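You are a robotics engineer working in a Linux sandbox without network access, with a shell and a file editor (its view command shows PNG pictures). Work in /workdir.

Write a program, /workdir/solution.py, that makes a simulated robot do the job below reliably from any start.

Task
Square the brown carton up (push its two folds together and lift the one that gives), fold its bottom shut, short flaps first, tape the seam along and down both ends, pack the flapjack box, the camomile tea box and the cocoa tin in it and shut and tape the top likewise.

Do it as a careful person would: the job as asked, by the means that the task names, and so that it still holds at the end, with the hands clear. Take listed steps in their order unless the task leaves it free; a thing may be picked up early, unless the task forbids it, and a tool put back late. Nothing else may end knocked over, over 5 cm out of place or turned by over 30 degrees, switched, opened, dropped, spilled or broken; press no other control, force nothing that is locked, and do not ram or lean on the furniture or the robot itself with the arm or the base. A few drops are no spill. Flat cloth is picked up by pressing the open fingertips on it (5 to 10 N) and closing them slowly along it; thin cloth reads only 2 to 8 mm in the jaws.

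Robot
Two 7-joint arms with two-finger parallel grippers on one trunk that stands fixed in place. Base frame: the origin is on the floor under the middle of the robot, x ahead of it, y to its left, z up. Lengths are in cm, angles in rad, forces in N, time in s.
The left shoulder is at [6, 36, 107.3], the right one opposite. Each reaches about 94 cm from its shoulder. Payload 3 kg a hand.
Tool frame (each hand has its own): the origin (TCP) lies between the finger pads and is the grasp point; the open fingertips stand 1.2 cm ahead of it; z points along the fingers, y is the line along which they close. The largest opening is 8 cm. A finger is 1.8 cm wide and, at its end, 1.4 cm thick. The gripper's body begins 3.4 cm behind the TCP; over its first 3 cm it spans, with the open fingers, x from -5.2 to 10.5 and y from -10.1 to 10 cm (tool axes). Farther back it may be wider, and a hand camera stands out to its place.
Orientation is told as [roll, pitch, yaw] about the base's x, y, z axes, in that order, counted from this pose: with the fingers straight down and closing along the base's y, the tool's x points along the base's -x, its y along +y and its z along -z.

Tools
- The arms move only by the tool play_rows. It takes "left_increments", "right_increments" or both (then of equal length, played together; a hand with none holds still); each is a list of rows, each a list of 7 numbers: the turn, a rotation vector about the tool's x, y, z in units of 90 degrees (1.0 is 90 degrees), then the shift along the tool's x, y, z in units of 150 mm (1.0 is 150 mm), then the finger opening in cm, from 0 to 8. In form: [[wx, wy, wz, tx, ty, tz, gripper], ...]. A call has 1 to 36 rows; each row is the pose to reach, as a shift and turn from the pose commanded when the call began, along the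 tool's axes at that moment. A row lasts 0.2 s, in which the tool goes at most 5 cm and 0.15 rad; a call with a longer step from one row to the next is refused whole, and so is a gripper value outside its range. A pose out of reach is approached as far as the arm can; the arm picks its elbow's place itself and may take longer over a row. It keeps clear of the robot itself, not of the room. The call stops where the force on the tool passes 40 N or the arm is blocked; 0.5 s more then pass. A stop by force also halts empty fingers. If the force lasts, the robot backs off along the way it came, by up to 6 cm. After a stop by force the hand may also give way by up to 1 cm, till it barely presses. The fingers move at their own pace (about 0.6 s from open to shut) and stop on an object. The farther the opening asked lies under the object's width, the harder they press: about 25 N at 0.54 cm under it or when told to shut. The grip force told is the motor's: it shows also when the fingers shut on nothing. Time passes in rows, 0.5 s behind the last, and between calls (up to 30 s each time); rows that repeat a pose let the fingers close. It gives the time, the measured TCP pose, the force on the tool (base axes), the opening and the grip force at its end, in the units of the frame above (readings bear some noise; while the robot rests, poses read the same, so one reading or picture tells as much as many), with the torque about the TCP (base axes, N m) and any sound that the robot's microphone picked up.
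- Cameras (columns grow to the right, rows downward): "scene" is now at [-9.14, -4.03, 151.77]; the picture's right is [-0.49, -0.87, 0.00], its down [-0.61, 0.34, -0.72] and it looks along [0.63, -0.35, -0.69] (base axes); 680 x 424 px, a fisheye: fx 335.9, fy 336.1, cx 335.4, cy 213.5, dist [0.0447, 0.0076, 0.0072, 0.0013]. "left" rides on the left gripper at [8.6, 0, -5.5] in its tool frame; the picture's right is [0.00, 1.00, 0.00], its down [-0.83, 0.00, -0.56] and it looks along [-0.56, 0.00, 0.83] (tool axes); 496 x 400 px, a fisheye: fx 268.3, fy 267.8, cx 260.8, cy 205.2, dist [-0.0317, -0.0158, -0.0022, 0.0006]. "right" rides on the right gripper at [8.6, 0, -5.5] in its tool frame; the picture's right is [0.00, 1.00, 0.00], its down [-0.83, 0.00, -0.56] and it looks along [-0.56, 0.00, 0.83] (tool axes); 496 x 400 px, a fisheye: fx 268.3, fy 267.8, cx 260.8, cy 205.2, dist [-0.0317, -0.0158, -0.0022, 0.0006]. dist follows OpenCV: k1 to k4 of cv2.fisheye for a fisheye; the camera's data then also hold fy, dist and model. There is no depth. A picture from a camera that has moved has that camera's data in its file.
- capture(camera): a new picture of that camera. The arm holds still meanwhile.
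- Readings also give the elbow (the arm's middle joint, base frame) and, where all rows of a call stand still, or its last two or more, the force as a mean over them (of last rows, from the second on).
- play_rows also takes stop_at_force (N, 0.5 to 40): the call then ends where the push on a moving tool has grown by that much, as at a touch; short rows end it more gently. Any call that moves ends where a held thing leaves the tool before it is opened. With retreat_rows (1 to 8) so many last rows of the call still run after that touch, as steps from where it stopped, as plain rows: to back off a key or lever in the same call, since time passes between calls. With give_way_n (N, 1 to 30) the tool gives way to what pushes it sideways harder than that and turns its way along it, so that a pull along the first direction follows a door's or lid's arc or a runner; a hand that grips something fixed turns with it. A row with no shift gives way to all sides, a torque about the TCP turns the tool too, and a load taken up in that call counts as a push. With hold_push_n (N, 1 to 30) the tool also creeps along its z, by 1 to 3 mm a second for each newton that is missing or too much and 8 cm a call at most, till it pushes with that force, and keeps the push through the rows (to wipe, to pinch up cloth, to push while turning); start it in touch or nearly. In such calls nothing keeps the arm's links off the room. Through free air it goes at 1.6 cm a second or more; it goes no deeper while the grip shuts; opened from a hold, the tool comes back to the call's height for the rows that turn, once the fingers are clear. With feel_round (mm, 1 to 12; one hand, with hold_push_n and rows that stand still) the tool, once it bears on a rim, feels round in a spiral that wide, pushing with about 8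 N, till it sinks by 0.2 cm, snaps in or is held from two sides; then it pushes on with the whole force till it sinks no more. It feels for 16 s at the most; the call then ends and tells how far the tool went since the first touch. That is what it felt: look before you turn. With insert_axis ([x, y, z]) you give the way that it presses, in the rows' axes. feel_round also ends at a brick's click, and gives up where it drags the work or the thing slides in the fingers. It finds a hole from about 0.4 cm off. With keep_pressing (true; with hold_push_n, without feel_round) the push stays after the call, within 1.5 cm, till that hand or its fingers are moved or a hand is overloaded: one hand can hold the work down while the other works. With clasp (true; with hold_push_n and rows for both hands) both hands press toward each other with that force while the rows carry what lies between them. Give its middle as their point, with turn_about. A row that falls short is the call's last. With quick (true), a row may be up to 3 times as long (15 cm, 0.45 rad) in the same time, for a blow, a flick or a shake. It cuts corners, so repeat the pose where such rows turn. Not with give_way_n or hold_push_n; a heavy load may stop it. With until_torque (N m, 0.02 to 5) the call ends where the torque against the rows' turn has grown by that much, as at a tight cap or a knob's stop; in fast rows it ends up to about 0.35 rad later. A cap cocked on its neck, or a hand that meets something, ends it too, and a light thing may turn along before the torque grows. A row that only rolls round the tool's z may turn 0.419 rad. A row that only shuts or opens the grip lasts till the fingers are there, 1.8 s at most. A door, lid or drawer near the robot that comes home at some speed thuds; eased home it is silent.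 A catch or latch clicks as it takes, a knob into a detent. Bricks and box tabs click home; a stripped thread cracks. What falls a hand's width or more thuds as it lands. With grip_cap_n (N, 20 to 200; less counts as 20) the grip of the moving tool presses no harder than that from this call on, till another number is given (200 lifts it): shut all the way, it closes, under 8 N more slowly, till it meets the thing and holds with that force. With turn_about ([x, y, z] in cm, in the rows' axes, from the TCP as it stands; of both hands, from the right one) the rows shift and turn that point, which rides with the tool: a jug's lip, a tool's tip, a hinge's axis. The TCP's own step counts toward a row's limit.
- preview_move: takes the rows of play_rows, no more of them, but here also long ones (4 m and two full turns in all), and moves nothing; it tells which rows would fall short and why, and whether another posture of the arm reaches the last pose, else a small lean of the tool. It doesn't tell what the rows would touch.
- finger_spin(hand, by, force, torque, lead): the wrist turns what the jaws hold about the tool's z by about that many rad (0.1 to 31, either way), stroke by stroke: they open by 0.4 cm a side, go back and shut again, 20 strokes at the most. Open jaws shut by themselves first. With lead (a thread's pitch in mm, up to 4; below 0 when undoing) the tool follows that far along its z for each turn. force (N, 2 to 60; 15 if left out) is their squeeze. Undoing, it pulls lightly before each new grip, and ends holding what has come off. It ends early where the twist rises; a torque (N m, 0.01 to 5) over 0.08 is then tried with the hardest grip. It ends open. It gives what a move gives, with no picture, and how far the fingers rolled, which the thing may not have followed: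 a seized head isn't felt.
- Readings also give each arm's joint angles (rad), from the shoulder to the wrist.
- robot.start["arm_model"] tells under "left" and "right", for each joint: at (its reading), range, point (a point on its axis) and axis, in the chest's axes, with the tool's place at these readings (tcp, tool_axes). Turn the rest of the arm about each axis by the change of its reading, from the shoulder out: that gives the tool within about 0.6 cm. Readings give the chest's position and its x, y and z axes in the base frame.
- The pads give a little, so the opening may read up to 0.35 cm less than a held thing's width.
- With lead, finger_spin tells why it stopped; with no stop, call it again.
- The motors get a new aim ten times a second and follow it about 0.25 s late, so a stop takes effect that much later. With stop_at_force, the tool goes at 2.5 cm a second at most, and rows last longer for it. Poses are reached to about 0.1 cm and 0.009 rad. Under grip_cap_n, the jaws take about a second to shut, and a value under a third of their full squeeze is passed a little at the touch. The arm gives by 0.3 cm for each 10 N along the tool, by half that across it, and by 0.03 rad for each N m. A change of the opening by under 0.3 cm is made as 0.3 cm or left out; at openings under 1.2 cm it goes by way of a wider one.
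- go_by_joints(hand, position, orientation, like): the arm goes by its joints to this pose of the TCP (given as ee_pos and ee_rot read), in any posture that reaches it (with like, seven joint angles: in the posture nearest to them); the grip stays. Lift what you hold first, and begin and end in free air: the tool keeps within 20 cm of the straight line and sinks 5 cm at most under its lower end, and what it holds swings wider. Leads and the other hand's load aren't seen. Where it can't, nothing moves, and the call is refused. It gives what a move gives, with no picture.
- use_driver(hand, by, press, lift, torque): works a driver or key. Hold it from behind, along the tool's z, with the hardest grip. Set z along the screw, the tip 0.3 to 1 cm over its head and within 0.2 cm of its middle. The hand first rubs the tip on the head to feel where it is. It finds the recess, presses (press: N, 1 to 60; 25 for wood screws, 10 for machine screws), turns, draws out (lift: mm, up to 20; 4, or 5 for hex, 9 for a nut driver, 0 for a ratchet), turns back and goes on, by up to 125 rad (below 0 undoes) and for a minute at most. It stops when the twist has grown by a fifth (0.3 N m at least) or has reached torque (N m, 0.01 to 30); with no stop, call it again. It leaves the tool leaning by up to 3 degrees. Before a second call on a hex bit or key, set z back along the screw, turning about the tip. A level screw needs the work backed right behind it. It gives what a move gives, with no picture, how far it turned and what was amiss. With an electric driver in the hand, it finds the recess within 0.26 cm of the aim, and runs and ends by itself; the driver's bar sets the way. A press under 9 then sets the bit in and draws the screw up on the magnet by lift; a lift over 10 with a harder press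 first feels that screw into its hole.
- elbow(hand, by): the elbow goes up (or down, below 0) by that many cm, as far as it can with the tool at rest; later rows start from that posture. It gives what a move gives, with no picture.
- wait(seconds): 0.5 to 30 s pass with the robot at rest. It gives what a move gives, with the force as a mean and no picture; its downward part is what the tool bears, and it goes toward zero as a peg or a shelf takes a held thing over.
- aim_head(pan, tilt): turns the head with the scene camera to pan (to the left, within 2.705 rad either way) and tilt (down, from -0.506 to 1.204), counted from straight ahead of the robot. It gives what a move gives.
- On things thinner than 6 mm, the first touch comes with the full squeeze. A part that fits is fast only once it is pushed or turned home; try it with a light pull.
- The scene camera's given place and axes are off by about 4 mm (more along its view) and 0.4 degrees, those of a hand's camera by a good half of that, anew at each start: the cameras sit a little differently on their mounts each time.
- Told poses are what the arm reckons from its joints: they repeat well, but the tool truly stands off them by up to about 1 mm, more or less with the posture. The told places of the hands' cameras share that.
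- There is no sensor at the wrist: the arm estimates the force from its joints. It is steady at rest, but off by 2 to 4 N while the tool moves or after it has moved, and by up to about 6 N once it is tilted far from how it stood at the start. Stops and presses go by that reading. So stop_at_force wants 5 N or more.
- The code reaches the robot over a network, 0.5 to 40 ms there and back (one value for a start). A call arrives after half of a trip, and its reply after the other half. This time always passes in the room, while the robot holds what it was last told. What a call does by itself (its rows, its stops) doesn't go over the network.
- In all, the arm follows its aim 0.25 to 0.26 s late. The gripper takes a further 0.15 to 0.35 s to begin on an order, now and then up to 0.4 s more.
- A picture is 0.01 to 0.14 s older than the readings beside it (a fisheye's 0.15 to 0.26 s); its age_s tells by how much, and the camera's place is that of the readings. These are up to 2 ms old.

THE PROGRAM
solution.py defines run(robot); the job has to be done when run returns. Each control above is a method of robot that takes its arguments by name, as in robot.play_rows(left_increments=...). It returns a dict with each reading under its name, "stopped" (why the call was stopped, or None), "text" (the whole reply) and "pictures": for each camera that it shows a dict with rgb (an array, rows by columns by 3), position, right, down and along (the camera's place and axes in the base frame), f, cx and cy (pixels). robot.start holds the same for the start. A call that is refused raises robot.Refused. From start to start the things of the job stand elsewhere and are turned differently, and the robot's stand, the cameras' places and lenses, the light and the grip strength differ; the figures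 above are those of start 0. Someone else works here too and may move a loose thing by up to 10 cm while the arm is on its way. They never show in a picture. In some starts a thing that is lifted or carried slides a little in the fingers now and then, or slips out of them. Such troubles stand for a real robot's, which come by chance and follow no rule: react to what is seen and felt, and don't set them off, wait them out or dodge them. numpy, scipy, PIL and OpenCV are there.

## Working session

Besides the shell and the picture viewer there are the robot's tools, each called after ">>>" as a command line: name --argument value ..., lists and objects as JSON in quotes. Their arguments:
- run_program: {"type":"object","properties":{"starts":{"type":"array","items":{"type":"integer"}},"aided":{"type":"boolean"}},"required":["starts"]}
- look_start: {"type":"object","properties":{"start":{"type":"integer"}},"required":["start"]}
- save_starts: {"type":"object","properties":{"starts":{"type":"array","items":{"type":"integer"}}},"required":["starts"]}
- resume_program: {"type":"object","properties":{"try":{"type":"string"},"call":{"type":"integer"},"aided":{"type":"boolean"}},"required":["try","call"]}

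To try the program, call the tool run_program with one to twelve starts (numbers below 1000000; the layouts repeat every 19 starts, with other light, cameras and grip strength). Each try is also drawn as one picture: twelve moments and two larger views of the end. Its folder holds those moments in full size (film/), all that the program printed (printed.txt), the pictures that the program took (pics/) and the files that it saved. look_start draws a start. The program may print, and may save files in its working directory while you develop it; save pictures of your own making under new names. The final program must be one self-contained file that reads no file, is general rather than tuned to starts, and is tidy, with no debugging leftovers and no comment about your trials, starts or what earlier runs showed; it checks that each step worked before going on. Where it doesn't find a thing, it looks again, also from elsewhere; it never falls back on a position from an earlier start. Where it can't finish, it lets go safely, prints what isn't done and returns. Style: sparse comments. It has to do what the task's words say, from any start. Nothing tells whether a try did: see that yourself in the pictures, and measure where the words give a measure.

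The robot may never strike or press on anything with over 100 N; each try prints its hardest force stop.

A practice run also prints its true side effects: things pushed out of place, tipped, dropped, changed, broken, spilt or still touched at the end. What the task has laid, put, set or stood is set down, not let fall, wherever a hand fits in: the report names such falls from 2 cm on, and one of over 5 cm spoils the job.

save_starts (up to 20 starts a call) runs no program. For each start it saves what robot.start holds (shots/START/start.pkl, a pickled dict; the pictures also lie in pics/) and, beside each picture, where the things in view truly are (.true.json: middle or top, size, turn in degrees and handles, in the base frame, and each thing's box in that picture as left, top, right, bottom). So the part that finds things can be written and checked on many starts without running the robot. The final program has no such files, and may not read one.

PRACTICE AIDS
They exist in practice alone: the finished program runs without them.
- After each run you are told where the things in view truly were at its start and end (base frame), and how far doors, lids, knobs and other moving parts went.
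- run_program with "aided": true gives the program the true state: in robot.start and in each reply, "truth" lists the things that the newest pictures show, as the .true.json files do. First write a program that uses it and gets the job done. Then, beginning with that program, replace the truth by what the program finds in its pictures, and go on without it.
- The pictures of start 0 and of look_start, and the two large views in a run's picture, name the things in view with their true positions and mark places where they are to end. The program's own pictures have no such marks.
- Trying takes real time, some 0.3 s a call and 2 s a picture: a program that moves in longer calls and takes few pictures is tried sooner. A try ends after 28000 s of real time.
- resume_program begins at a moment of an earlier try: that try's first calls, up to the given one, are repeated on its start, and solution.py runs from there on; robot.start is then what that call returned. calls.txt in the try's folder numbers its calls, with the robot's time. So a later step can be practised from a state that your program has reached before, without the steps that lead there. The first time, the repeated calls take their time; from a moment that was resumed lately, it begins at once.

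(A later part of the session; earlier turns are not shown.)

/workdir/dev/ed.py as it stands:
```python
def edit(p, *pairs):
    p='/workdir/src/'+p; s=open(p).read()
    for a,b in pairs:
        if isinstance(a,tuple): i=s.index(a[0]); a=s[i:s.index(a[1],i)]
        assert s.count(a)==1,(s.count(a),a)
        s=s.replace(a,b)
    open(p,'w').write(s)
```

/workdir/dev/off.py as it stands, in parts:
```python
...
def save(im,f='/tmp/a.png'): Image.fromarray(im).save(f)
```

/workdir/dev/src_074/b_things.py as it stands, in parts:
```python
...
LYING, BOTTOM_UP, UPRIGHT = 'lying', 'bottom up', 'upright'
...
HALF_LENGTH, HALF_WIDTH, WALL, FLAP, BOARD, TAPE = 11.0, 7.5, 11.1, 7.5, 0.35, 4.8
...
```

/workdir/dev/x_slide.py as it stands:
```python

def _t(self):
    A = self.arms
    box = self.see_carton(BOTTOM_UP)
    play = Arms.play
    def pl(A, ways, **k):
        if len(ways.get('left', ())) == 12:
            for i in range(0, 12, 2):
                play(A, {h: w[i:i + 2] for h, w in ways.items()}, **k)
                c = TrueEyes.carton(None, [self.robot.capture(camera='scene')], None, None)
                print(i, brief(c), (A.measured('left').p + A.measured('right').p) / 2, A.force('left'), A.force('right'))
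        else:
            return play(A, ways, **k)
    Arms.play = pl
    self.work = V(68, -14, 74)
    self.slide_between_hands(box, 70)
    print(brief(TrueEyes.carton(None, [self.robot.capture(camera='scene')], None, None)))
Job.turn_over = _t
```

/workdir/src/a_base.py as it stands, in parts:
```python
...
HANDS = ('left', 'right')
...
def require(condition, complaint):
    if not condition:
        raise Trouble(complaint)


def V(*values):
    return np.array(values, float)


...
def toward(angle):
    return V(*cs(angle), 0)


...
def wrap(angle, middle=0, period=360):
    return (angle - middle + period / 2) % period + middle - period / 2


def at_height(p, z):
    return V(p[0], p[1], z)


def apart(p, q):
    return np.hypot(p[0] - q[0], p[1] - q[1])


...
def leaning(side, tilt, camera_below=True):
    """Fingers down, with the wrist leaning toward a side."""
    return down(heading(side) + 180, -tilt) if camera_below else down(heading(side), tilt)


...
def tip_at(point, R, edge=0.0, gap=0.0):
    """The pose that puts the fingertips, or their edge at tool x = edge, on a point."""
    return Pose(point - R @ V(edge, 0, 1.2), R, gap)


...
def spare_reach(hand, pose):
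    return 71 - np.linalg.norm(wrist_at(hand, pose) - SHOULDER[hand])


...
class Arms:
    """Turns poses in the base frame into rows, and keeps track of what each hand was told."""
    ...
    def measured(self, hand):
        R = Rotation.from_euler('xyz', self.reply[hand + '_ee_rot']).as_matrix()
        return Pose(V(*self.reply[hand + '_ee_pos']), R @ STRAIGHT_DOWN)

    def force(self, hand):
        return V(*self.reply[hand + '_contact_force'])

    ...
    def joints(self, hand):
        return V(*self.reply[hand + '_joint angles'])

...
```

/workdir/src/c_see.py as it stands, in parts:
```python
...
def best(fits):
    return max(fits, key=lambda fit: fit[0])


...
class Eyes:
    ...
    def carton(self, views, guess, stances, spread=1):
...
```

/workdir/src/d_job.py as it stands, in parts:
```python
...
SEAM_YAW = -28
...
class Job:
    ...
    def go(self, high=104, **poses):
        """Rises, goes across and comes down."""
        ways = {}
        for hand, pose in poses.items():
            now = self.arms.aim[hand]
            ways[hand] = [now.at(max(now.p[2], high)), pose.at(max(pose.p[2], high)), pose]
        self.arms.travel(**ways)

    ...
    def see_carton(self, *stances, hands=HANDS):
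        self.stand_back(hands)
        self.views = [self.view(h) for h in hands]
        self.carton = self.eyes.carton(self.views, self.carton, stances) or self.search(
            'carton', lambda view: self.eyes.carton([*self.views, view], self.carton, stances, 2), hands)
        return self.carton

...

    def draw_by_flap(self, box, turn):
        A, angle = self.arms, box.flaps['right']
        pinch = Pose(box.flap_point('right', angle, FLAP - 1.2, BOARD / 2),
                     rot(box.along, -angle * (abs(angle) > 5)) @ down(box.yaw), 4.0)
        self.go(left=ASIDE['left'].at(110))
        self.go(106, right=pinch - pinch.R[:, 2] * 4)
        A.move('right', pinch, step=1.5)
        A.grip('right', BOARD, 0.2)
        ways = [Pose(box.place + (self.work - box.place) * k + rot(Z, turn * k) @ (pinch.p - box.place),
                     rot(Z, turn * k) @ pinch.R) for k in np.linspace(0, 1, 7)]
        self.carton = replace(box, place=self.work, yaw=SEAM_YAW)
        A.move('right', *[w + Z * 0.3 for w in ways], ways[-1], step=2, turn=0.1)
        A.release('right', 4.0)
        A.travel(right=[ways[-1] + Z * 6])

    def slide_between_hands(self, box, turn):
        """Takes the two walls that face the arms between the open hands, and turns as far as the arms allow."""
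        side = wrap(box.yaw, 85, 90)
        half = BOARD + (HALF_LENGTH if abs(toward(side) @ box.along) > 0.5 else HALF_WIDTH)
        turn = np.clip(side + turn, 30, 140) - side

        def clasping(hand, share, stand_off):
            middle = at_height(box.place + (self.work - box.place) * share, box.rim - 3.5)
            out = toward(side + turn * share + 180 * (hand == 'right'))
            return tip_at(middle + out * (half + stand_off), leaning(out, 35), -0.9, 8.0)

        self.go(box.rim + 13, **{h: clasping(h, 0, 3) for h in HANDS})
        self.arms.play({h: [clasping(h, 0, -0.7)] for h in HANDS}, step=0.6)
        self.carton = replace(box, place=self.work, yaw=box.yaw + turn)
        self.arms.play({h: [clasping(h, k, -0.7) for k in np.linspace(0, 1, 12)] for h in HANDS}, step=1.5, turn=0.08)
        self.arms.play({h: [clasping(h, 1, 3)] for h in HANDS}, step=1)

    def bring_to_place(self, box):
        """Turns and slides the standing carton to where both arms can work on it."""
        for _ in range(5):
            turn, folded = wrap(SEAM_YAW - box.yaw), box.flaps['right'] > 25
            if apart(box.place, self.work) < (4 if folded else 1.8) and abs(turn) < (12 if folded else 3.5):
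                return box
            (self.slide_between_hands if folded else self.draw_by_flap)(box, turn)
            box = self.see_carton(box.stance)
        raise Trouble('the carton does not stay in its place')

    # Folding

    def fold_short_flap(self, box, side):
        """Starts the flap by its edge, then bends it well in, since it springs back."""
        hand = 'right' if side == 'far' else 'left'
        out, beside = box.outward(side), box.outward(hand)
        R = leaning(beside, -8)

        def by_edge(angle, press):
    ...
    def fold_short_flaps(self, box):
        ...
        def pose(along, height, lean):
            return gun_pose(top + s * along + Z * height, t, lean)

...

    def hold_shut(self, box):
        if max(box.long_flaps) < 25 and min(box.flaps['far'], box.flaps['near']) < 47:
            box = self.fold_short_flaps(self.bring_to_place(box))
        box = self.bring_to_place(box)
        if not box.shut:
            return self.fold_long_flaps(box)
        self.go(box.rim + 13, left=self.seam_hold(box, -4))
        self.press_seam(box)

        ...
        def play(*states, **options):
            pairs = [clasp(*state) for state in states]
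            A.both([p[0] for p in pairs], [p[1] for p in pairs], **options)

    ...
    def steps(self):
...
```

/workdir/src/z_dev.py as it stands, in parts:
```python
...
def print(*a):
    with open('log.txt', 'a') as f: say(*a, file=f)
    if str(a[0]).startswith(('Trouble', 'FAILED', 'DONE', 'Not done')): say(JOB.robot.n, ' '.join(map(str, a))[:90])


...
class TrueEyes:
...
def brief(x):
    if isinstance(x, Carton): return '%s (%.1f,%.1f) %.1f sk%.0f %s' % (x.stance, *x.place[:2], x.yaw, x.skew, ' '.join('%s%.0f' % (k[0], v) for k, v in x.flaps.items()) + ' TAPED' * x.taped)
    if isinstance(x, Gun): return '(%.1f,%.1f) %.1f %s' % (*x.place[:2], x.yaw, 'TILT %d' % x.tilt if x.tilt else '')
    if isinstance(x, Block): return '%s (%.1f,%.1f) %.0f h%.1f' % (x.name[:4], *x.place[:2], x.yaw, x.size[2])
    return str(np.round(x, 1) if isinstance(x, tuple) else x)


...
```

>>> resume_program --try "076_start72" --call 220 --aided true

```text
start 72: the program ran to its end; ended at 501 s after 20 calls; force stops 0; side effects: none; picture: runs/081_start72/film.png
truly, at the start (base frame, cm): brown carton middle [66.1, -29.8, 74.2], turned -98.0 degrees; flapjack box middle [69.5, -5.8, 76.1], turned 68.0 degrees; brown carton inside top [61.2, -29.1, 81.8], turned -98.0 degrees; camomile tea box middle [83.6, 8.1, 76.4], turned 13.0 degrees; cocoa tin middle [71.1, 6.5, 76.8], turned -6.0 degrees; brown carton back bottom flap middle [54.7, -43.3, 75.1], turned to 0.0 degrees (shut 90.0, open 0.0); brown carton back wall middle [64.0, -44.6, 75.1], turned to 178.0 degrees (shut 90.0, open 0.0); brown carton front bottom flap middle [56.8, -28.5, 74.2], turned to 0.0 degrees (shut 90.0, open 0.0); brown carton left bottom flap middle [57.7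, -25.0, 74.8], turned to 0.0 degrees (shut 90.0, open 0.0); brown carton back top flap middle [73.3, -45.9, 75.1], turned to 0.0 degrees (shut 90.0, open 0.0); brown carton left wall middle [66.6, -26.3, 74.8], turned to 2.0 degrees (shut 90.0, open 0.0); brown carton front top flap middle [75.4, -31.1, 74.2], turned to 0.0 degrees (shut 90.0, open 0.0)
truly, at the end (base frame, cm): brown carton middle [64.7, -25.8, 87.1], turned 35.0 degrees; flapjack box middle [59.2, 26.0, 76.1], turned 90.0 degrees; brown carton inside top [60.3, -19.5, 92.1], turned 35.0 degrees; camomile tea box middle [78.2, 26.1, 76.4], turned 90.0 degrees; cocoa tin middle [68.8, 26.2, 76.8], turned 25.0 degrees; brown carton back wall middle [56.4, -12.8, 87.1], turned to 92.5 degrees (shut 90.0, open 0.0); brown carton back bottom flap middle [58.6, -16.0, 92.7], turned to 90.2 degrees (shut 90.0, open 0.0); brown carton right wall middle [69.7, -12.9, 87.1], turned to 87.5 degrees (shut 90.0, open 0.0); brown carton front bottom flap middle [62.5, -22.6, 92.7], turned to 90.2 degrees (shut 90.0, open 0.0); brown carton back top flap middle [56.4, -12.9, 77.8], turned to 0.8 degrees (shut 90.0, open 0.0); brown carton front top flap middle [64.7, -25.8, 77.8], turned to -0.1 degrees (shut 90.0, open 0.0); brown carton right top flap middle [69.7, -12.9, 78.2], turned to -0.0 degrees (shut 90.0, open 0.0); brown carton left bottom flap middle [54.6, -23.7, 92.3], turned to 89.9 degrees (shut 90.0, open 0.0); brown carton left wall middle [51.4, -25.7, 87.1], turned to 87.5 degrees (shut 90.0, open 0.0); brown carton left top flap middle [51.4, -25.7, 78.2], turned to 0.0 degrees (shut 90.0, open 0.0); red tape gun middle [67.1, -48.4, 76.9], turned -100.0 degrees
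truly, parts that move: brown carton back bottom flap turns from 90 (shut) to 0 (open) degrees: 0 at the start, 0 to 90.3 on the way, 90.2 at the end; brown carton back wall turns from 90 (shut) to 0 (open) degrees: 178 at the start, 92.5 to 178 on the way, 92.5 at the end; brown carton front bottom flap turns from 90 (shut) to 0 (open) degrees: 0 at the start, 0 to 90.2 on the way, 90.2 at the end; brown carton left bottom flap turns from 90 (shut) to 0 (open) degrees: 0 at the start, 0 to 89.9 on the way, 89.9 at the end; brown carton back top flap turns from 90 (shut) to 0 (open) degrees: 0 at the start, 0 to 0.8 on the way, 0.8 at the end; brown carton left wall turns from 90 (shut) to 0 (open) degrees: 2 at the start, 2 to 87.5 on the way, 87.5 at the end; brown carton front top flap turns from 90 (shut) to 0 (open) degrees: 0 at the start, -0.3 to 0 on the way, -0.1 at the end; brown carton right bottom flap turns from 90 (shut) to 0 (open) degrees: 89.9 at the start, 89.9 to 89.9 on the way, 89.9 at the end
240 DONE 240
```

```bash
cd /workdir && cut -c1-170 runs/081_start72/log.txt
```

```text
== 4 turn the carton over 220
  224 carton 1.15 bottom up (63.4,-3.6) -34.3 sk91 r90 l90 f90 n90 TAPED  | true bottom up (63.6,-3.6) -34.0 sk88 r90 l90 n90 f90 3s
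0 bottom up (63.0,-3.8) -28.0 sk88 r90 l90 n90 f90 [64.1 -4.4 89.5] [ 6.9 12.6 -1.3] [-6.4 -8.9 -0.4]
2 bottom up (61.1,-5.3) -15.0 sk88 r90 l90 n90 f90 [64.9 -6.3 89.5] [ 3.  13.6 -3. ] [ -2.9 -11.6   0.8]
4 bottom up (59.6,-8.1) -3.0 sk88 r90 l90 n90 f90 [65.7 -8.3 89.6] [ 0.9 13.4 -2.7] [ -0.6 -10.8   0.8]
6 bottom up (58.8,-11.6) 10.0 sk88 r90 l90 n90 f90 [ 66.5 -10.3  89.5] [-0.5 12.1 -1.7] [ 1.8 -9.4  1. ]
8 bottom up (59.2,-15.6) 22.0 sk88 r90 l90 n90 f90 [ 67.3 -12.2  89.6] [-4.2 14.2 -3. ] [  3.9 -12.2  -0.3]
10 bottom up (60.6,-19.4) 35.0 sk88 r90 l90 n90 f90 [ 68.1 -14.2  89.5] [-5.3 12.7 -3.8] [  8.4 -11.7   0.8]
bottom up (60.6,-19.3) 35.0 sk88 r90 l90 n90 f90
DONE 240
```

```bash
cd /workdir && sed -i 's/leaning(out, 35), -0.9, 8.0/leaning(out, 55), -0.9, 7.0/; s/clasping(h, 0, -0.7)/clasping(h, 0, -0.45)/; s/clasping(h, k, -0.7)/clasping(h, k, -0.45)/' src/d_job.py && sed -i 's/V(68, -14, 74)/V(63, -8, 74)/; s/(box, 70)/(box, 50)/; s/(A.measured(.left.).p + A.measured(.right.).p) \/ 2/A.measured("left").p, A.measured("right").p/' dev/x_slide.py && python mk.py --resume 076_start72 4 --last 4 --extra dev/x_slide.py
```

```text
resume at call 220
```

>>> resume_program --try "076_start72" --call 220 --aided true

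```text
start 72: the program ran to its end; ended at 499 s after 20 calls; force stops 0; side effects: none; picture: runs/082_start72/film.png
truly, at the start (base frame, cm): brown carton middle [66.1, -29.8, 74.2], turned -98.0 degrees; flapjack box middle [69.5, -5.8, 76.1], turned 68.0 degrees; brown carton inside top [61.2, -29.1, 81.8], turned -98.0 degrees; camomile tea box middle [83.6, 8.1, 76.4], turned 13.0 degrees; cocoa tin middle [71.1, 6.5, 76.8], turned -6.0 degrees; brown carton back bottom flap middle [54.7, -43.3, 75.1], turned to 0.0 degrees (shut 90.0, open 0.0); brown carton back wall middle [64.0, -44.6, 75.1], turned to 178.0 degrees (shut 90.0, open 0.0); brown carton front bottom flap middle [56.8, -28.5, 74.2], turned to 0.0 degrees (shut 90.0, open 0.0); brown carton left bottom flap middle [57.7, -25.0, 74.8], turned to 0.0 degrees (shut 90.0, open 0.0); brown carton back top flap middle [73.3, -45.9, 75.1], turned to 0.0 degrees (shut 90.0, open 0.0); brown carton left wall middle [66.6, -26.3, 74.8], turned to 2.0 degrees (shut 90.0, open 0.0); brown carton front top flap middle [75.4, -31.1, 74.2], turned to 0.0 degrees (shut 90.0, open 0.0)
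truly, at the end (base frame, cm): brown carton middle [63.4, -15.8, 87.1], turned 16.0 degrees; flapjack box middle [59.2, 26.0, 76.1], turned 90.0 degrees; brown carton inside top [61.3, -8.4, 92.1], turned 16.0 degrees; camomile tea box middle [78.2, 26.1, 76.4], turned 90.0 degrees; cocoa tin middle [68.8, 26.2, 76.8], turned 25.0 degrees; brown carton back wall middle [59.8, -0.9, 87.1], turned to 92.5 degrees (shut 90.0, open 0.0); brown carton front bottom flap middle [62.4, -12.1, 92.7], turned to 90.2 degrees (shut 90.0, open 0.0); brown carton back bottom flap middle [60.9, -4.5, 92.7], turned to 90.2 degrees (shut 90.0, open 0.0); brown carton back top flap middle [59.8, -0.9, 77.8], turned to 0.8 degrees (shut 90.0, open 0.0); brown carton front top flap middle [63.4, -15.8, 77.8], turned to -0.2 degrees (shut 90.0, open 0.0); brown carton left bottom flap middle [54.6, -10.5, 92.3], turned to 89.9 degrees (shut 90.0, open 0.0); brown carton right wall middle [72.4, -5.3, 87.1], turned to 87.5 degrees (shut 90.0, open 0.0); brown carton left wall middle [50.8, -11.4, 87.1], turned to 87.5 degrees (shut 90.0, open 0.0); brown carton right top flap middle [72.4, -5.3, 78.2], turned to -0.0 degrees (shut 90.0, open 0.0); brown carton left top flap middle [50.8, -11.4, 78.2], turned to 0.0 degrees (shut 90.0, open 0.0); red tape gun middle [67.1, -48.4, 76.9], turned -100.0 degrees
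truly, parts that move: brown carton back bottom flap turns from 90 (shut) to 0 (open) degrees: 0 at the start, 0 to 90.3 on the way, 90.2 at the end; brown carton back wall turns from 90 (shut) to 0 (open) degrees: 178 at the start, 92.5 to 178 on the way, 92.5 at the end; brown carton front bottom flap turns from 90 (shut) to 0 (open) degrees: 0 at the start, 0 to 90.2 on the way, 90.2 at the end; brown carton left bottom flap turns from 90 (shut) to 0 (open) degrees: 0 at the start, 0 to 89.9 on the way, 89.9 at the end; brown carton back top flap turns from 90 (shut) to 0 (open) degrees: 0 at the start, 0 to 0.8 on the way, 0.8 at the end; brown carton left wall turns from 90 (shut) to 0 (open) degrees: 2 at the start, 2 to 87.5 on the way, 87.5 at the end; brown carton front top flap turns from 90 (shut) to 0 (open) degrees: 0 at the start, -0.3 to 0 on the way, -0.2 at the end; brown carton right bottom flap turns from 90 (shut) to 0 (open) degrees: 89.9 at the start, 89.9 to 89.9 on the way, 89.9 at the end
240 DONE 240
```

```bash
cd /workdir && cut -c1-170 runs/082_start72/log.txt; python - <<'E'
from PIL import Image
import glob
fs=sorted(glob.glob('/workdir/runs/082_start72/pics/*scene.png'))
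fs=[f for f in fs if not f.split('/')[-1].startswith('000')]
M=Image.new('RGB',(1440,480))
for k,f in enumerate((fs[0],fs[5])): M.paste(Image.open(f).convert('RGB').crop((170,110,440,290)).resize((720,480),Image.LANCZOS),(720*k,0))
M.save('/tmp/a.png')
E
```

```text
== 4 turn the carton over 220
  224 carton 1.15 bottom up (63.4,-3.6) -34.3 sk91 r90 l90 f90 n90 TAPED  | true bottom up (63.6,-3.6) -34.0 sk88 r90 l90 n90 f90 
0 bottom up (63.3,-3.8) -30.0 sk88 r90 l90 n90 f90 [68.   4.3 89. ] [ 58.9 -12.   89.1] [ 4.7  8.9 -2.4] [-4.7 -5.2 -0.4]
2 bottom up (62.9,-4.5) -21.0 sk88 r90 l90 n90 f90 [66.7  4.1 89. ] [ 60.1 -13.4  89.1] [ 2.3  8.8 -2.9] [-2.3 -7.3 -0.2]
4 bottom up (62.3,-5.3) -11.0 sk88 r90 l90 n90 f90 [65.2  3.6 89.1] [ 61.4 -14.7  89.1] [ 1.2  7.8 -2.8] [-1.  -5.  -0.1]
6 bottom up (61.7,-6.2) -2.0 sk88 r90 l90 n90 f90 [63.6  3.  89.1] [ 62.8 -15.6  89.1] [ 1.5  8.8 -2. ] [-1.6 -5.  -0.7]
8 bottom up (61.5,-7.3) 7.0 sk88 r90 l90 n90 f90 [62.1  2.1 89.1] [ 64.2 -16.5  89.2] [ 1.2  7.4 -3.9] [-1.2 -6.   0.7]
10 bottom up (61.6,-8.3) 16.0 sk88 r90 l90 n90 f90 [60.6  1.  89. ] [ 65.5 -16.9  89.1] [-1.3  8.4 -3.4] [ 0.7 -6.  -0.2]
bottom up (61.6,-8.3) 16.0 sk88 r90 l90 n90 f90
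DONE 240
```

View /tmp/a.png

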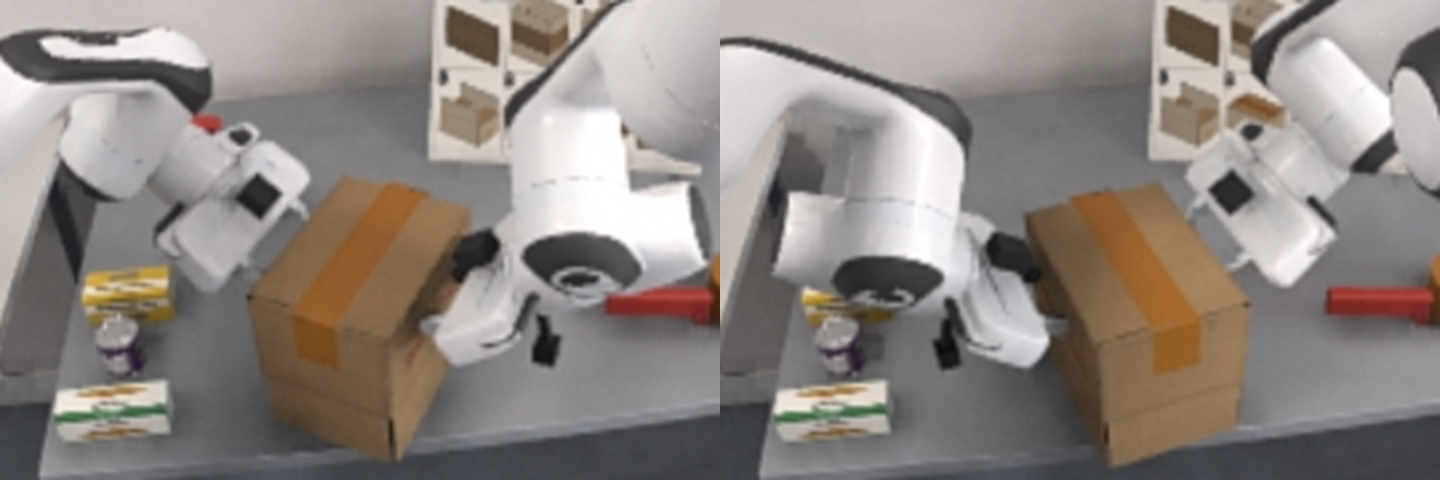

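```bash
cd /workdir && python - <<'E'
exec(open('dev/ed.py').read())
edit('d_job.py',
(("    def slide_between_hands(self, box, turn):","    def bring_to_place("),
'''    def slide_between_hands(self, box, turn):
        """Takes two opposite walls between the open hands, and turns the carton as far as the arms allow."""
        def clasping(side, tilt, share, stand_off):
            half = BOARD + (HALF_LENGTH if abs(toward(side) @ box.along) > 0.5 else HALF_WIDTH)
            middle = at_height(box.place + (self.work - box.place) * share, box.rim - 2.5)
            out = toward(side + (np.clip(side + turn, 45, 135) - side) * share)
            return {h: tip_at(middle + way * (half + stand_off), leaning(way, tilt), -0.9, 7.0)
                    for h, way in zip(HANDS, (out, -out))}

        def ease(side, tilt):
            spare = min(spare_reach(h, pose + Z * 12) for h, pose in clasping(side, tilt, 0, 2).items())
            return 10 * min(spare, 0) + tilt - abs(side + turn / 2 - 75)

        sides = [wrap(box.yaw + k, 90) for k in (0, 90, 180, 270)]
        _, side, tilt = best((ease(side, tilt), side, tilt) for side in sides for tilt in (55, 45, 35, 25))
        self.go(box.rim + 11, **clasping(side, tilt, 0, 2))
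        self.carton = replace(box, place=self.work, yaw=box.yaw + np.clip(side + turn, 45, 135) - side)
        stroke = [clasping(side, tilt, share, -0.45) for share in np.linspace(0, 1, 12)]
        for poses in stroke[:1], stroke, [clasping(side, tilt, 1, 2)]:
            self.arms.play({h: [pose[h] for pose in poses] for h in HANDS}, step=0.8, turn=0.08)

'''))
E
cat > dev/x_slide.py <<'E'

def _t(self):
    home = self.work
    for place, turn in ((V(68, -14, 74), 68), (V(60, 8, 74), -17)):
        box = self.see_carton(BOTTOM_UP)
        self.work = place
        self.slide_between_hands(box, turn)
        self.work = home
        self.carton = replace(box, place=home, yaw=-28)
        self.bring_to_place(self.see_carton(BOTTOM_UP))
Job.turn_over = _t
Job.attempt = lambda self, step: step() or True
E
python mk.py --resume 076_start72 4 --last 4 --extra dev/x_slide.py
```

```text
resume at call 220
```

>>> resume_program --try "076_start72" --call 220 --aided true

```text
start 72: the program crashed; ended at 495 s after 7 calls; force stops 1, the hardest at 40 N; side effects: welcome carton is still touched; welcome carton back is still touched; picture: runs/083_start72/film.png
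truly, at the start (base frame, cm): brown carton middle [66.1, -29.8, 74.2], turned -98.0 degrees; flapjack box middle [69.5, -5.8, 76.1], turned 68.0 degrees; brown carton inside top [61.2, -29.1, 81.8], turned -98.0 degrees; camomile tea box middle [83.6, 8.1, 76.4], turned 13.0 degrees; cocoa tin middle [71.1, 6.5, 76.8], turned -6.0 degrees; brown carton back bottom flap middle [54.7, -43.3, 75.1], turned to 0.0 degrees (shut 90.0, open 0.0); brown carton back wall middle [64.0, -44.6, 75.1], turned to 178.0 degrees (shut 90.0, open 0.0); brown carton front bottom flap middle [56.8, -28.5, 74.2], turned to 0.0 degrees (shut 90.0, open 0.0); brown carton left bottom flap middle [57.7, -25.0, 74.8], turned to 0.0 degrees (shut 90.0, open 0.0); brown carton back top flap middle [73.3, -45.9, 75.1], turned to 0.0 degrees (shut 90.0, open 0.0); brown carton left wall middle [66.6, -26.3, 74.8], turned to 2.0 degrees (shut 90.0, open 0.0); brown carton front top flap middle [75.4, -31.1, 74.2], turned to 0.0 degrees (shut 90.0, open 0.0)
truly, at the end (base frame, cm): brown carton middle [59.6, -18.1, 87.1], turned 2.0 degrees; flapjack box middle [59.2, 26.0, 76.1], turned 90.0 degrees; brown carton inside top [59.4, -10.4, 92.1], turned 2.0 degrees; camomile tea box middle [78.2, 26.1, 76.4], turned 90.0 degrees; cocoa tin middle [68.8, 26.2, 76.8], turned 25.0 degrees; brown carton back wall middle [59.7, -2.7, 87.1], turned to 92.5 degrees (shut 90.0, open 0.0); brown carton front bottom flap middle [59.5, -14.2, 92.7], turned to 90.2 degrees (shut 90.0, open 0.0); brown carton back bottom flap middle [59.9, -6.5, 92.7], turned to 90.2 degrees (shut 90.0, open 0.0); brown carton right wall middle [70.9, -10.0, 87.1], turned to 87.5 degrees (shut 90.0, open 0.0);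 brown carton back top flap middle [59.7, -2.7, 77.8], turned to 0.3 degrees (shut 90.0, open 0.0); brown carton front top flap middle [59.6, -18.1, 77.8], turned to -0.1 degrees (shut 90.0, open 0.0); brown carton left bottom flap middle [52.3, -10.8, 92.3], turned to 89.9 degrees (shut 90.0, open 0.0); brown carton right top flap middle [70.9, -10.0, 78.2], turned to -0.0 degrees (shut 90.0, open 0.0); brown carton left wall middle [48.5, -10.8, 87.1], turned to 87.5 degrees (shut 90.0, open 0.0); brown carton left top flap middle [48.5, -10.8, 78.2], turned to 0.0 degrees (shut 90.0, open 0.0); red tape gun middle [67.1, -48.4, 76.9], turned -100.0 degrees
truly, parts that move: brown carton back bottom flap turns from 90 (shut) to 0 (open) degrees: 0 at the start, 0 to 90.3 on the way, 90.2 at the end; brown carton back wall turns from 90 (shut) to 0 (open) degrees: 178 at the start, 92.5 to 178 on the way, 92.5 at the end; brown carton front bottom flap turns from 90 (shut) to 0 (open) degrees: 0 at the start, 0 to 90.2 on the way, 90.2 at the end; brown carton left bottom flap turns from 90 (shut) to 0 (open) degrees: 0 at the start, 0 to 89.9 on the way, 89.9 at the end; brown carton back top flap turns from 90 (shut) to 0 (open) degrees: 0 at the start, 0 to 0.8 on the way, 0.3 at the end; brown carton left wall turns from 90 (shut) to 0 (open) degrees: 2 at the start, 2 to 87.5 on the way, 87.5 at the end; brown carton front top flap turns from 90 (shut) to 0 (open) degrees: 0 at the start, -0.3 to 0 on the way, -0.1 at the end; brown carton right bottom flap turns from 90 (shut) to 0 (open) degrees: 89.9 at the start, 89.9 to 89.9 on the way, 89.9 at the end
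Traceback (most recent call last):
  File "solution.py", line 1888, in run
    if not job.attempt(step):
           ~~~~~~~~~~~^^^^^^
  File "solution.py", line 1902, in <lambda>
    Job.attempt = lambda self, step: step() or True
                                     ~~~~^^
  File "solution.py", line 1897, in _t
    self.slide_between_hands(box, turn)
    ~~~~~~~~~~~~~~~~~~~~~~~~^^^^^^^^^^^
  File "solution.py", line 1174, in slide_between_hands
    self.arms.play({h: [pose[h] for pose in poses] for h in HANDS}, step=0.8, turn=0.08)
    ~~~~~~~~~~~~~~^^^^^^^^^^^^^^^^^^^^^^^^^^^^^^^^^^^^^^^^^^^^^^^^^^^^^^^^^^^^^^^^^^^^^^
  File "solution.py", line 188, in play
    require('as much as was asked' in stopped, stopped)
    ~~~~~~~^^^^^^^^^^^^^^^^^^^^^^^^^^^^^^^^^^^^^^^^^^^^
  File "solution.py", line 25, in require
    raise Trouble(complaint)
<run_path>.Trouble: stopped in row 18 (left hand): the force on the tool passed its limit at 40 N (the readings are from after the stop); the commanded pose is now the measured one
```

```bash
cd /workdir && cut -c1-170 runs/083_start72/log.txt
```

```text
== 4 turn the carton over 220
  224 carton 1.15 bottom up (63.4,-3.6) -34.3 sk91 r90 l90 f90 n90 TAPED  | true bottom up (63.6,-3.6) -34.0 sk88 r90 l90 n90 f90 3s
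  STOP 227 stopped in row 18 (left hand): the force on the tool passed its limit at 40 N (the readings are from after the
```

```bash
cd /workdir && python - <<'E'
exec(open('dev/ed.py').read())
edit('d_job.py',
("""        for poses in stroke[:1], stroke, [clasping(side, tilt, 1, 2)]:
""","""        lifted = [{h: pose[h] + Z * 0.7 for h in HANDS} for pose in stroke]
        for poses in stroke[:1], lifted + stroke[-1:], [clasping(side, tilt, 1, 2)]:
"""))
E
cat >> dev/x_slide.py <<'E'
_play = Arms.play
def pl(A, ways, **k):
    if len(ways.get('left', ())) == 13:
        print('tilt', np.degrees(np.arccos(-ways['left'][0].R[2, 2])))
        for i in range(0, 13, 3):
            _play(A, {h: w[i:i + 3] for h, w in ways.items()}, **k)
            c = TrueEyes.carton(None, [JOB.robot.capture(camera='scene')], None, None)
            print(i, brief(c), (A.measured('left').p + A.measured('right').p) / 2, A.force('left'), A.force('right'), A.joints('left'))
    else:
        return _play(A, ways, **k)
Arms.play = pl
E
python mk.py --resume 076_start72 4 --last 4 --extra dev/x_slide.py
```

```text
resume at call 220
```

>>> resume_program --try "076_start72" --call 220 --aided true

```text
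start 72: the program crashed; ended at 504 s after 18 calls; force stops 0; side effects: none; picture: runs/084_start72/film.png
truly, at the start (base frame, cm): brown carton middle [66.1, -29.8, 74.2], turned -98.0 degrees; flapjack box middle [69.5, -5.8, 76.1], turned 68.0 degrees; brown carton inside top [61.2, -29.1, 81.8], turned -98.0 degrees; camomile tea box middle [83.6, 8.1, 76.4], turned 13.0 degrees; cocoa tin middle [71.1, 6.5, 76.8], turned -6.0 degrees; brown carton back bottom flap middle [54.7, -43.3, 75.1], turned to 0.0 degrees (shut 90.0, open 0.0); brown carton back wall middle [64.0, -44.6, 75.1], turned to 178.0 degrees (shut 90.0, open 0.0); brown carton front bottom flap middle [56.8, -28.5, 74.2], turned to 0.0 degrees (shut 90.0, open 0.0); brown carton left bottom flap middle [57.7, -25.0, 74.8], turned to 0.0 degrees (shut 90.0, open 0.0); brown carton back top flap middle [73.3, -45.9, 75.1], turned to 0.0 degrees (shut 90.0, open 0.0); brown carton left wall middle [66.6, -26.3, 74.8], turned to 2.0 degrees (shut 90.0, open 0.0); brown carton front top flap middle [75.4, -31.1, 74.2], turned to 0.0 degrees (shut 90.0, open 0.0)
truly, at the end (base frame, cm): brown carton middle [64.0, -25.8, 87.1], turned 33.0 degrees; flapjack box middle [59.2, 26.0, 76.1], turned 90.0 degrees; brown carton inside top [59.8, -19.4, 92.1], turned 33.0 degrees; camomile tea box middle [78.2, 26.1, 76.4], turned 90.0 degrees; cocoa tin middle [68.8, 26.2, 76.8], turned 25.0 degrees; brown carton front bottom flap middle [61.9, -22.6, 92.7], turned to 90.2 degrees (shut 90.0, open 0.0); brown carton right bottom flap middle [66.1, -15.1, 92.3], turned to 89.9 degrees (shut 90.0, open 0.0); brown carton back bottom flap middle [58.2, -15.8, 92.7],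 turned to 90.2 degrees (shut 90.0, open 0.0); brown carton right wall middle [69.4, -13.1, 87.1], turned to 87.5 degrees (shut 90.0, open 0.0); brown carton left bottom flap middle [53.9, -23.4, 92.3], turned to 89.9 degrees (shut 90.0, open 0.0); brown carton back wall middle [56.1, -12.6, 87.1], turned to 92.5 degrees (shut 90.0, open 0.0); brown carton left wall middle [50.7, -25.3, 87.1], turned to 87.5 degrees (shut 90.0, open 0.0); brown carton front top flap middle [64.0, -25.8, 77.8], turned to -0.0 degrees (shut 90.0, open 0.0); brown carton right top flap middle [69.4, -13.1, 78.2], turned to -0.0 degrees (shut 90.0, open 0.0); brown carton back top flap middle [56.1, -12.7, 77.8], turned to 0.6 degrees (shut 90.0, open 0.0); brown carton left top flap middle [50.7, -25.3, 78.2], turned to 0.0 degrees (shut 90.0, open 0.0)
truly, parts that move: brown carton back bottom flap turns from 90 (shut) to 0 (open) degrees: 0 at the start, 0 to 90.3 on the way, 90.2 at the end; brown carton back wall turns from 90 (shut) to 0 (open) degrees: 178 at the start, 92.5 to 178 on the way, 92.5 at the end; brown carton front bottom flap turns from 90 (shut) to 0 (open) degrees: 0 at the start, 0 to 90.2 on the way, 90.2 at the end; brown carton left bottom flap turns from 90 (shut) to 0 (open) degrees: 0 at the start, 0 to 89.9 on the way, 89.9 at the end; brown carton back top flap turns from 90 (shut) to 0 (open) degrees: 0 at the start, 0 to 0.8 on the way, 0.6 at the end; brown carton left wall turns from 90 (shut) to 0 (open) degrees: 2 at the start, 2 to 87.5 on the way, 87.5 at the end; brown carton front top flap turns from 90 (shut) to 0 (open) degrees: 0 at the start, -0.3 to 0 on the way, -0 at the end; brown carton right bottom flap turns from 90 (shut) to 0 (open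) degrees: 89.9 at the start, 89.9 to 89.9 on the way, 89.9 at the end
Traceback (most recent call last):
  File "solution.py", line 1889, in run
    if not job.attempt(step):
           ~~~~~~~~~~~^^^^^^
  File "solution.py", line 1903, in <lambda>
    Job.attempt = lambda self, step: step() or True
                                     ~~~~^^
  File "solution.py", line 1901, in _t
    self.bring_to_place(self.see_carton(BOTTOM_UP))
                        ~~~~~~~~~~~~~~~^^^^^^^^^^^
  File "solution.py", line 876, in see_carton
    self.stand_back(hands)
    ~~~~~~~~~~~~~~~^^^^^^^
  File "solution.py", line 858, in stand_back
    self.go(**poses)
    ~~~~~~~^^^^^^^^^
  File "solution.py", line 850, in go
    self.arms.travel(**ways)
    ~~~~~~~~~~~~~~~~^^^^^^^^
  File "solution.py", line 239, in travel
    self.play({h: self.unwound(h, w) for h, w in ways.items()}, step=step)
    ~~~~~~~~~^^^^^^^^^^^^^^^^^^^^^^^^^^^^^^^^^^^^^^^^^^^^^^^^^^^^^^^^^^^^^
  File "solution.py", line 1913, in pl
    return _play(A, ways, **k)
  File "solution.py", line 194, in play
    require(np.linalg.norm(goal.p - got.p) < 1.5 and
    ~~~~~~~^^^^^^^^^^^^^^^^^^^^^^^^^^^^^^^^^^^^^^^^^
  File "solution.py", line 25, in require
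    raise Trouble(complaint)
<run_path>.Trouble: the left hand fell short
```

```bash
cd /workdir && cut -c1-170 runs/084_start72/log.txt
```

```text
== 4 turn the carton over 220
  224 carton 1.15 bottom up (63.4,-3.6) -34.3 sk91 r90 l90 f90 n90 TAPED  | true bottom up (63.6,-3.6) -34.0 sk88 r90 l90 n90 f90 
tilt 55.00000000000001
0 bottom up (62.1,-4.5) -22.0 sk88 r90 l90 n90 f90 [64.3 -5.4 90.8] [ 3.6  8.2 -2.9] [-3.  -5.8  1. ] [-0.1  0.8  0.5  1.5  0.7  1.1 -2.1]
3 bottom up (59.4,-8.0) -3.0 sk88 r90 l90 n90 f90 [65.5 -8.4 90.8] [ 0.8  8.7 -3.5] [-1.7 -5.1  0.3] [-0.1  0.7  0.5  1.8  1.   0.7 -2.1]
6 bottom up (58.8,-13.3) 14.0 sk88 r90 l90 n90 f90 [ 66.8 -11.2  90.8] [-0.8  7.7 -2.8] [ 1.2 -5.6  0.1] [-0.1  0.6  0.7  1.9  1.4  0.3 -2.2]
9 bottom up (60.0,-19.3) 33.0 sk88 r90 l90 n90 f90 [ 68.  -14.1  90.8] [-2.4  8.1 -5. ] [ 4.1 -6.3  0.5] [ 0.1  0.7  0.6  1.7  2.2  0.1 -2.7]
12 bottom up (60.0,-19.2) 33.0 sk88 r90 l90 n90 f90 [ 68.  -14.1  90.1] [-3.4  8.  -1.4] [ 4.1 -7.   2.4] [ 0.1  0.7  0.6  1.7  2.2  0.1 -2.7]
  SHORT 238 ['left h, approached as far as the arm can: row 7 (row 7: joint 5, 6 at its end (1 is at the shoulder); short by 1.8 cm and 0.052 rad)']
```

```bash
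cd /workdir && python - <<'E'
exec(open('dev/ed.py').read())
old=open('dev/src_074/d_job.py').read()
a=old[old.index("    def bring_to_place(self, box):"):old.index("    # Folding")]
edit('d_job.py',
(("    def draw_by_flap(self, box, turn):","    # Folding"),a),
(("    def hold_shut(self, box):","        if not box.shut:"),
'''    def hold_shut(self, box):
        if max(box.long_flaps) < 25 and min(box.flaps['far'], box.flaps['near']) < 47:
            box = self.fold_short_flaps(self.bring_to_place(box))
        if box.flaps['right'] < 25:
            box = self.bring_to_place(box)
        require(apart(box.place, self.work) < 15 and abs(box.yaw - SEAM_YAW) < 30, 'the carton is too far out of place')
'''))
E
python mk.py
```

```text
(no output)
```

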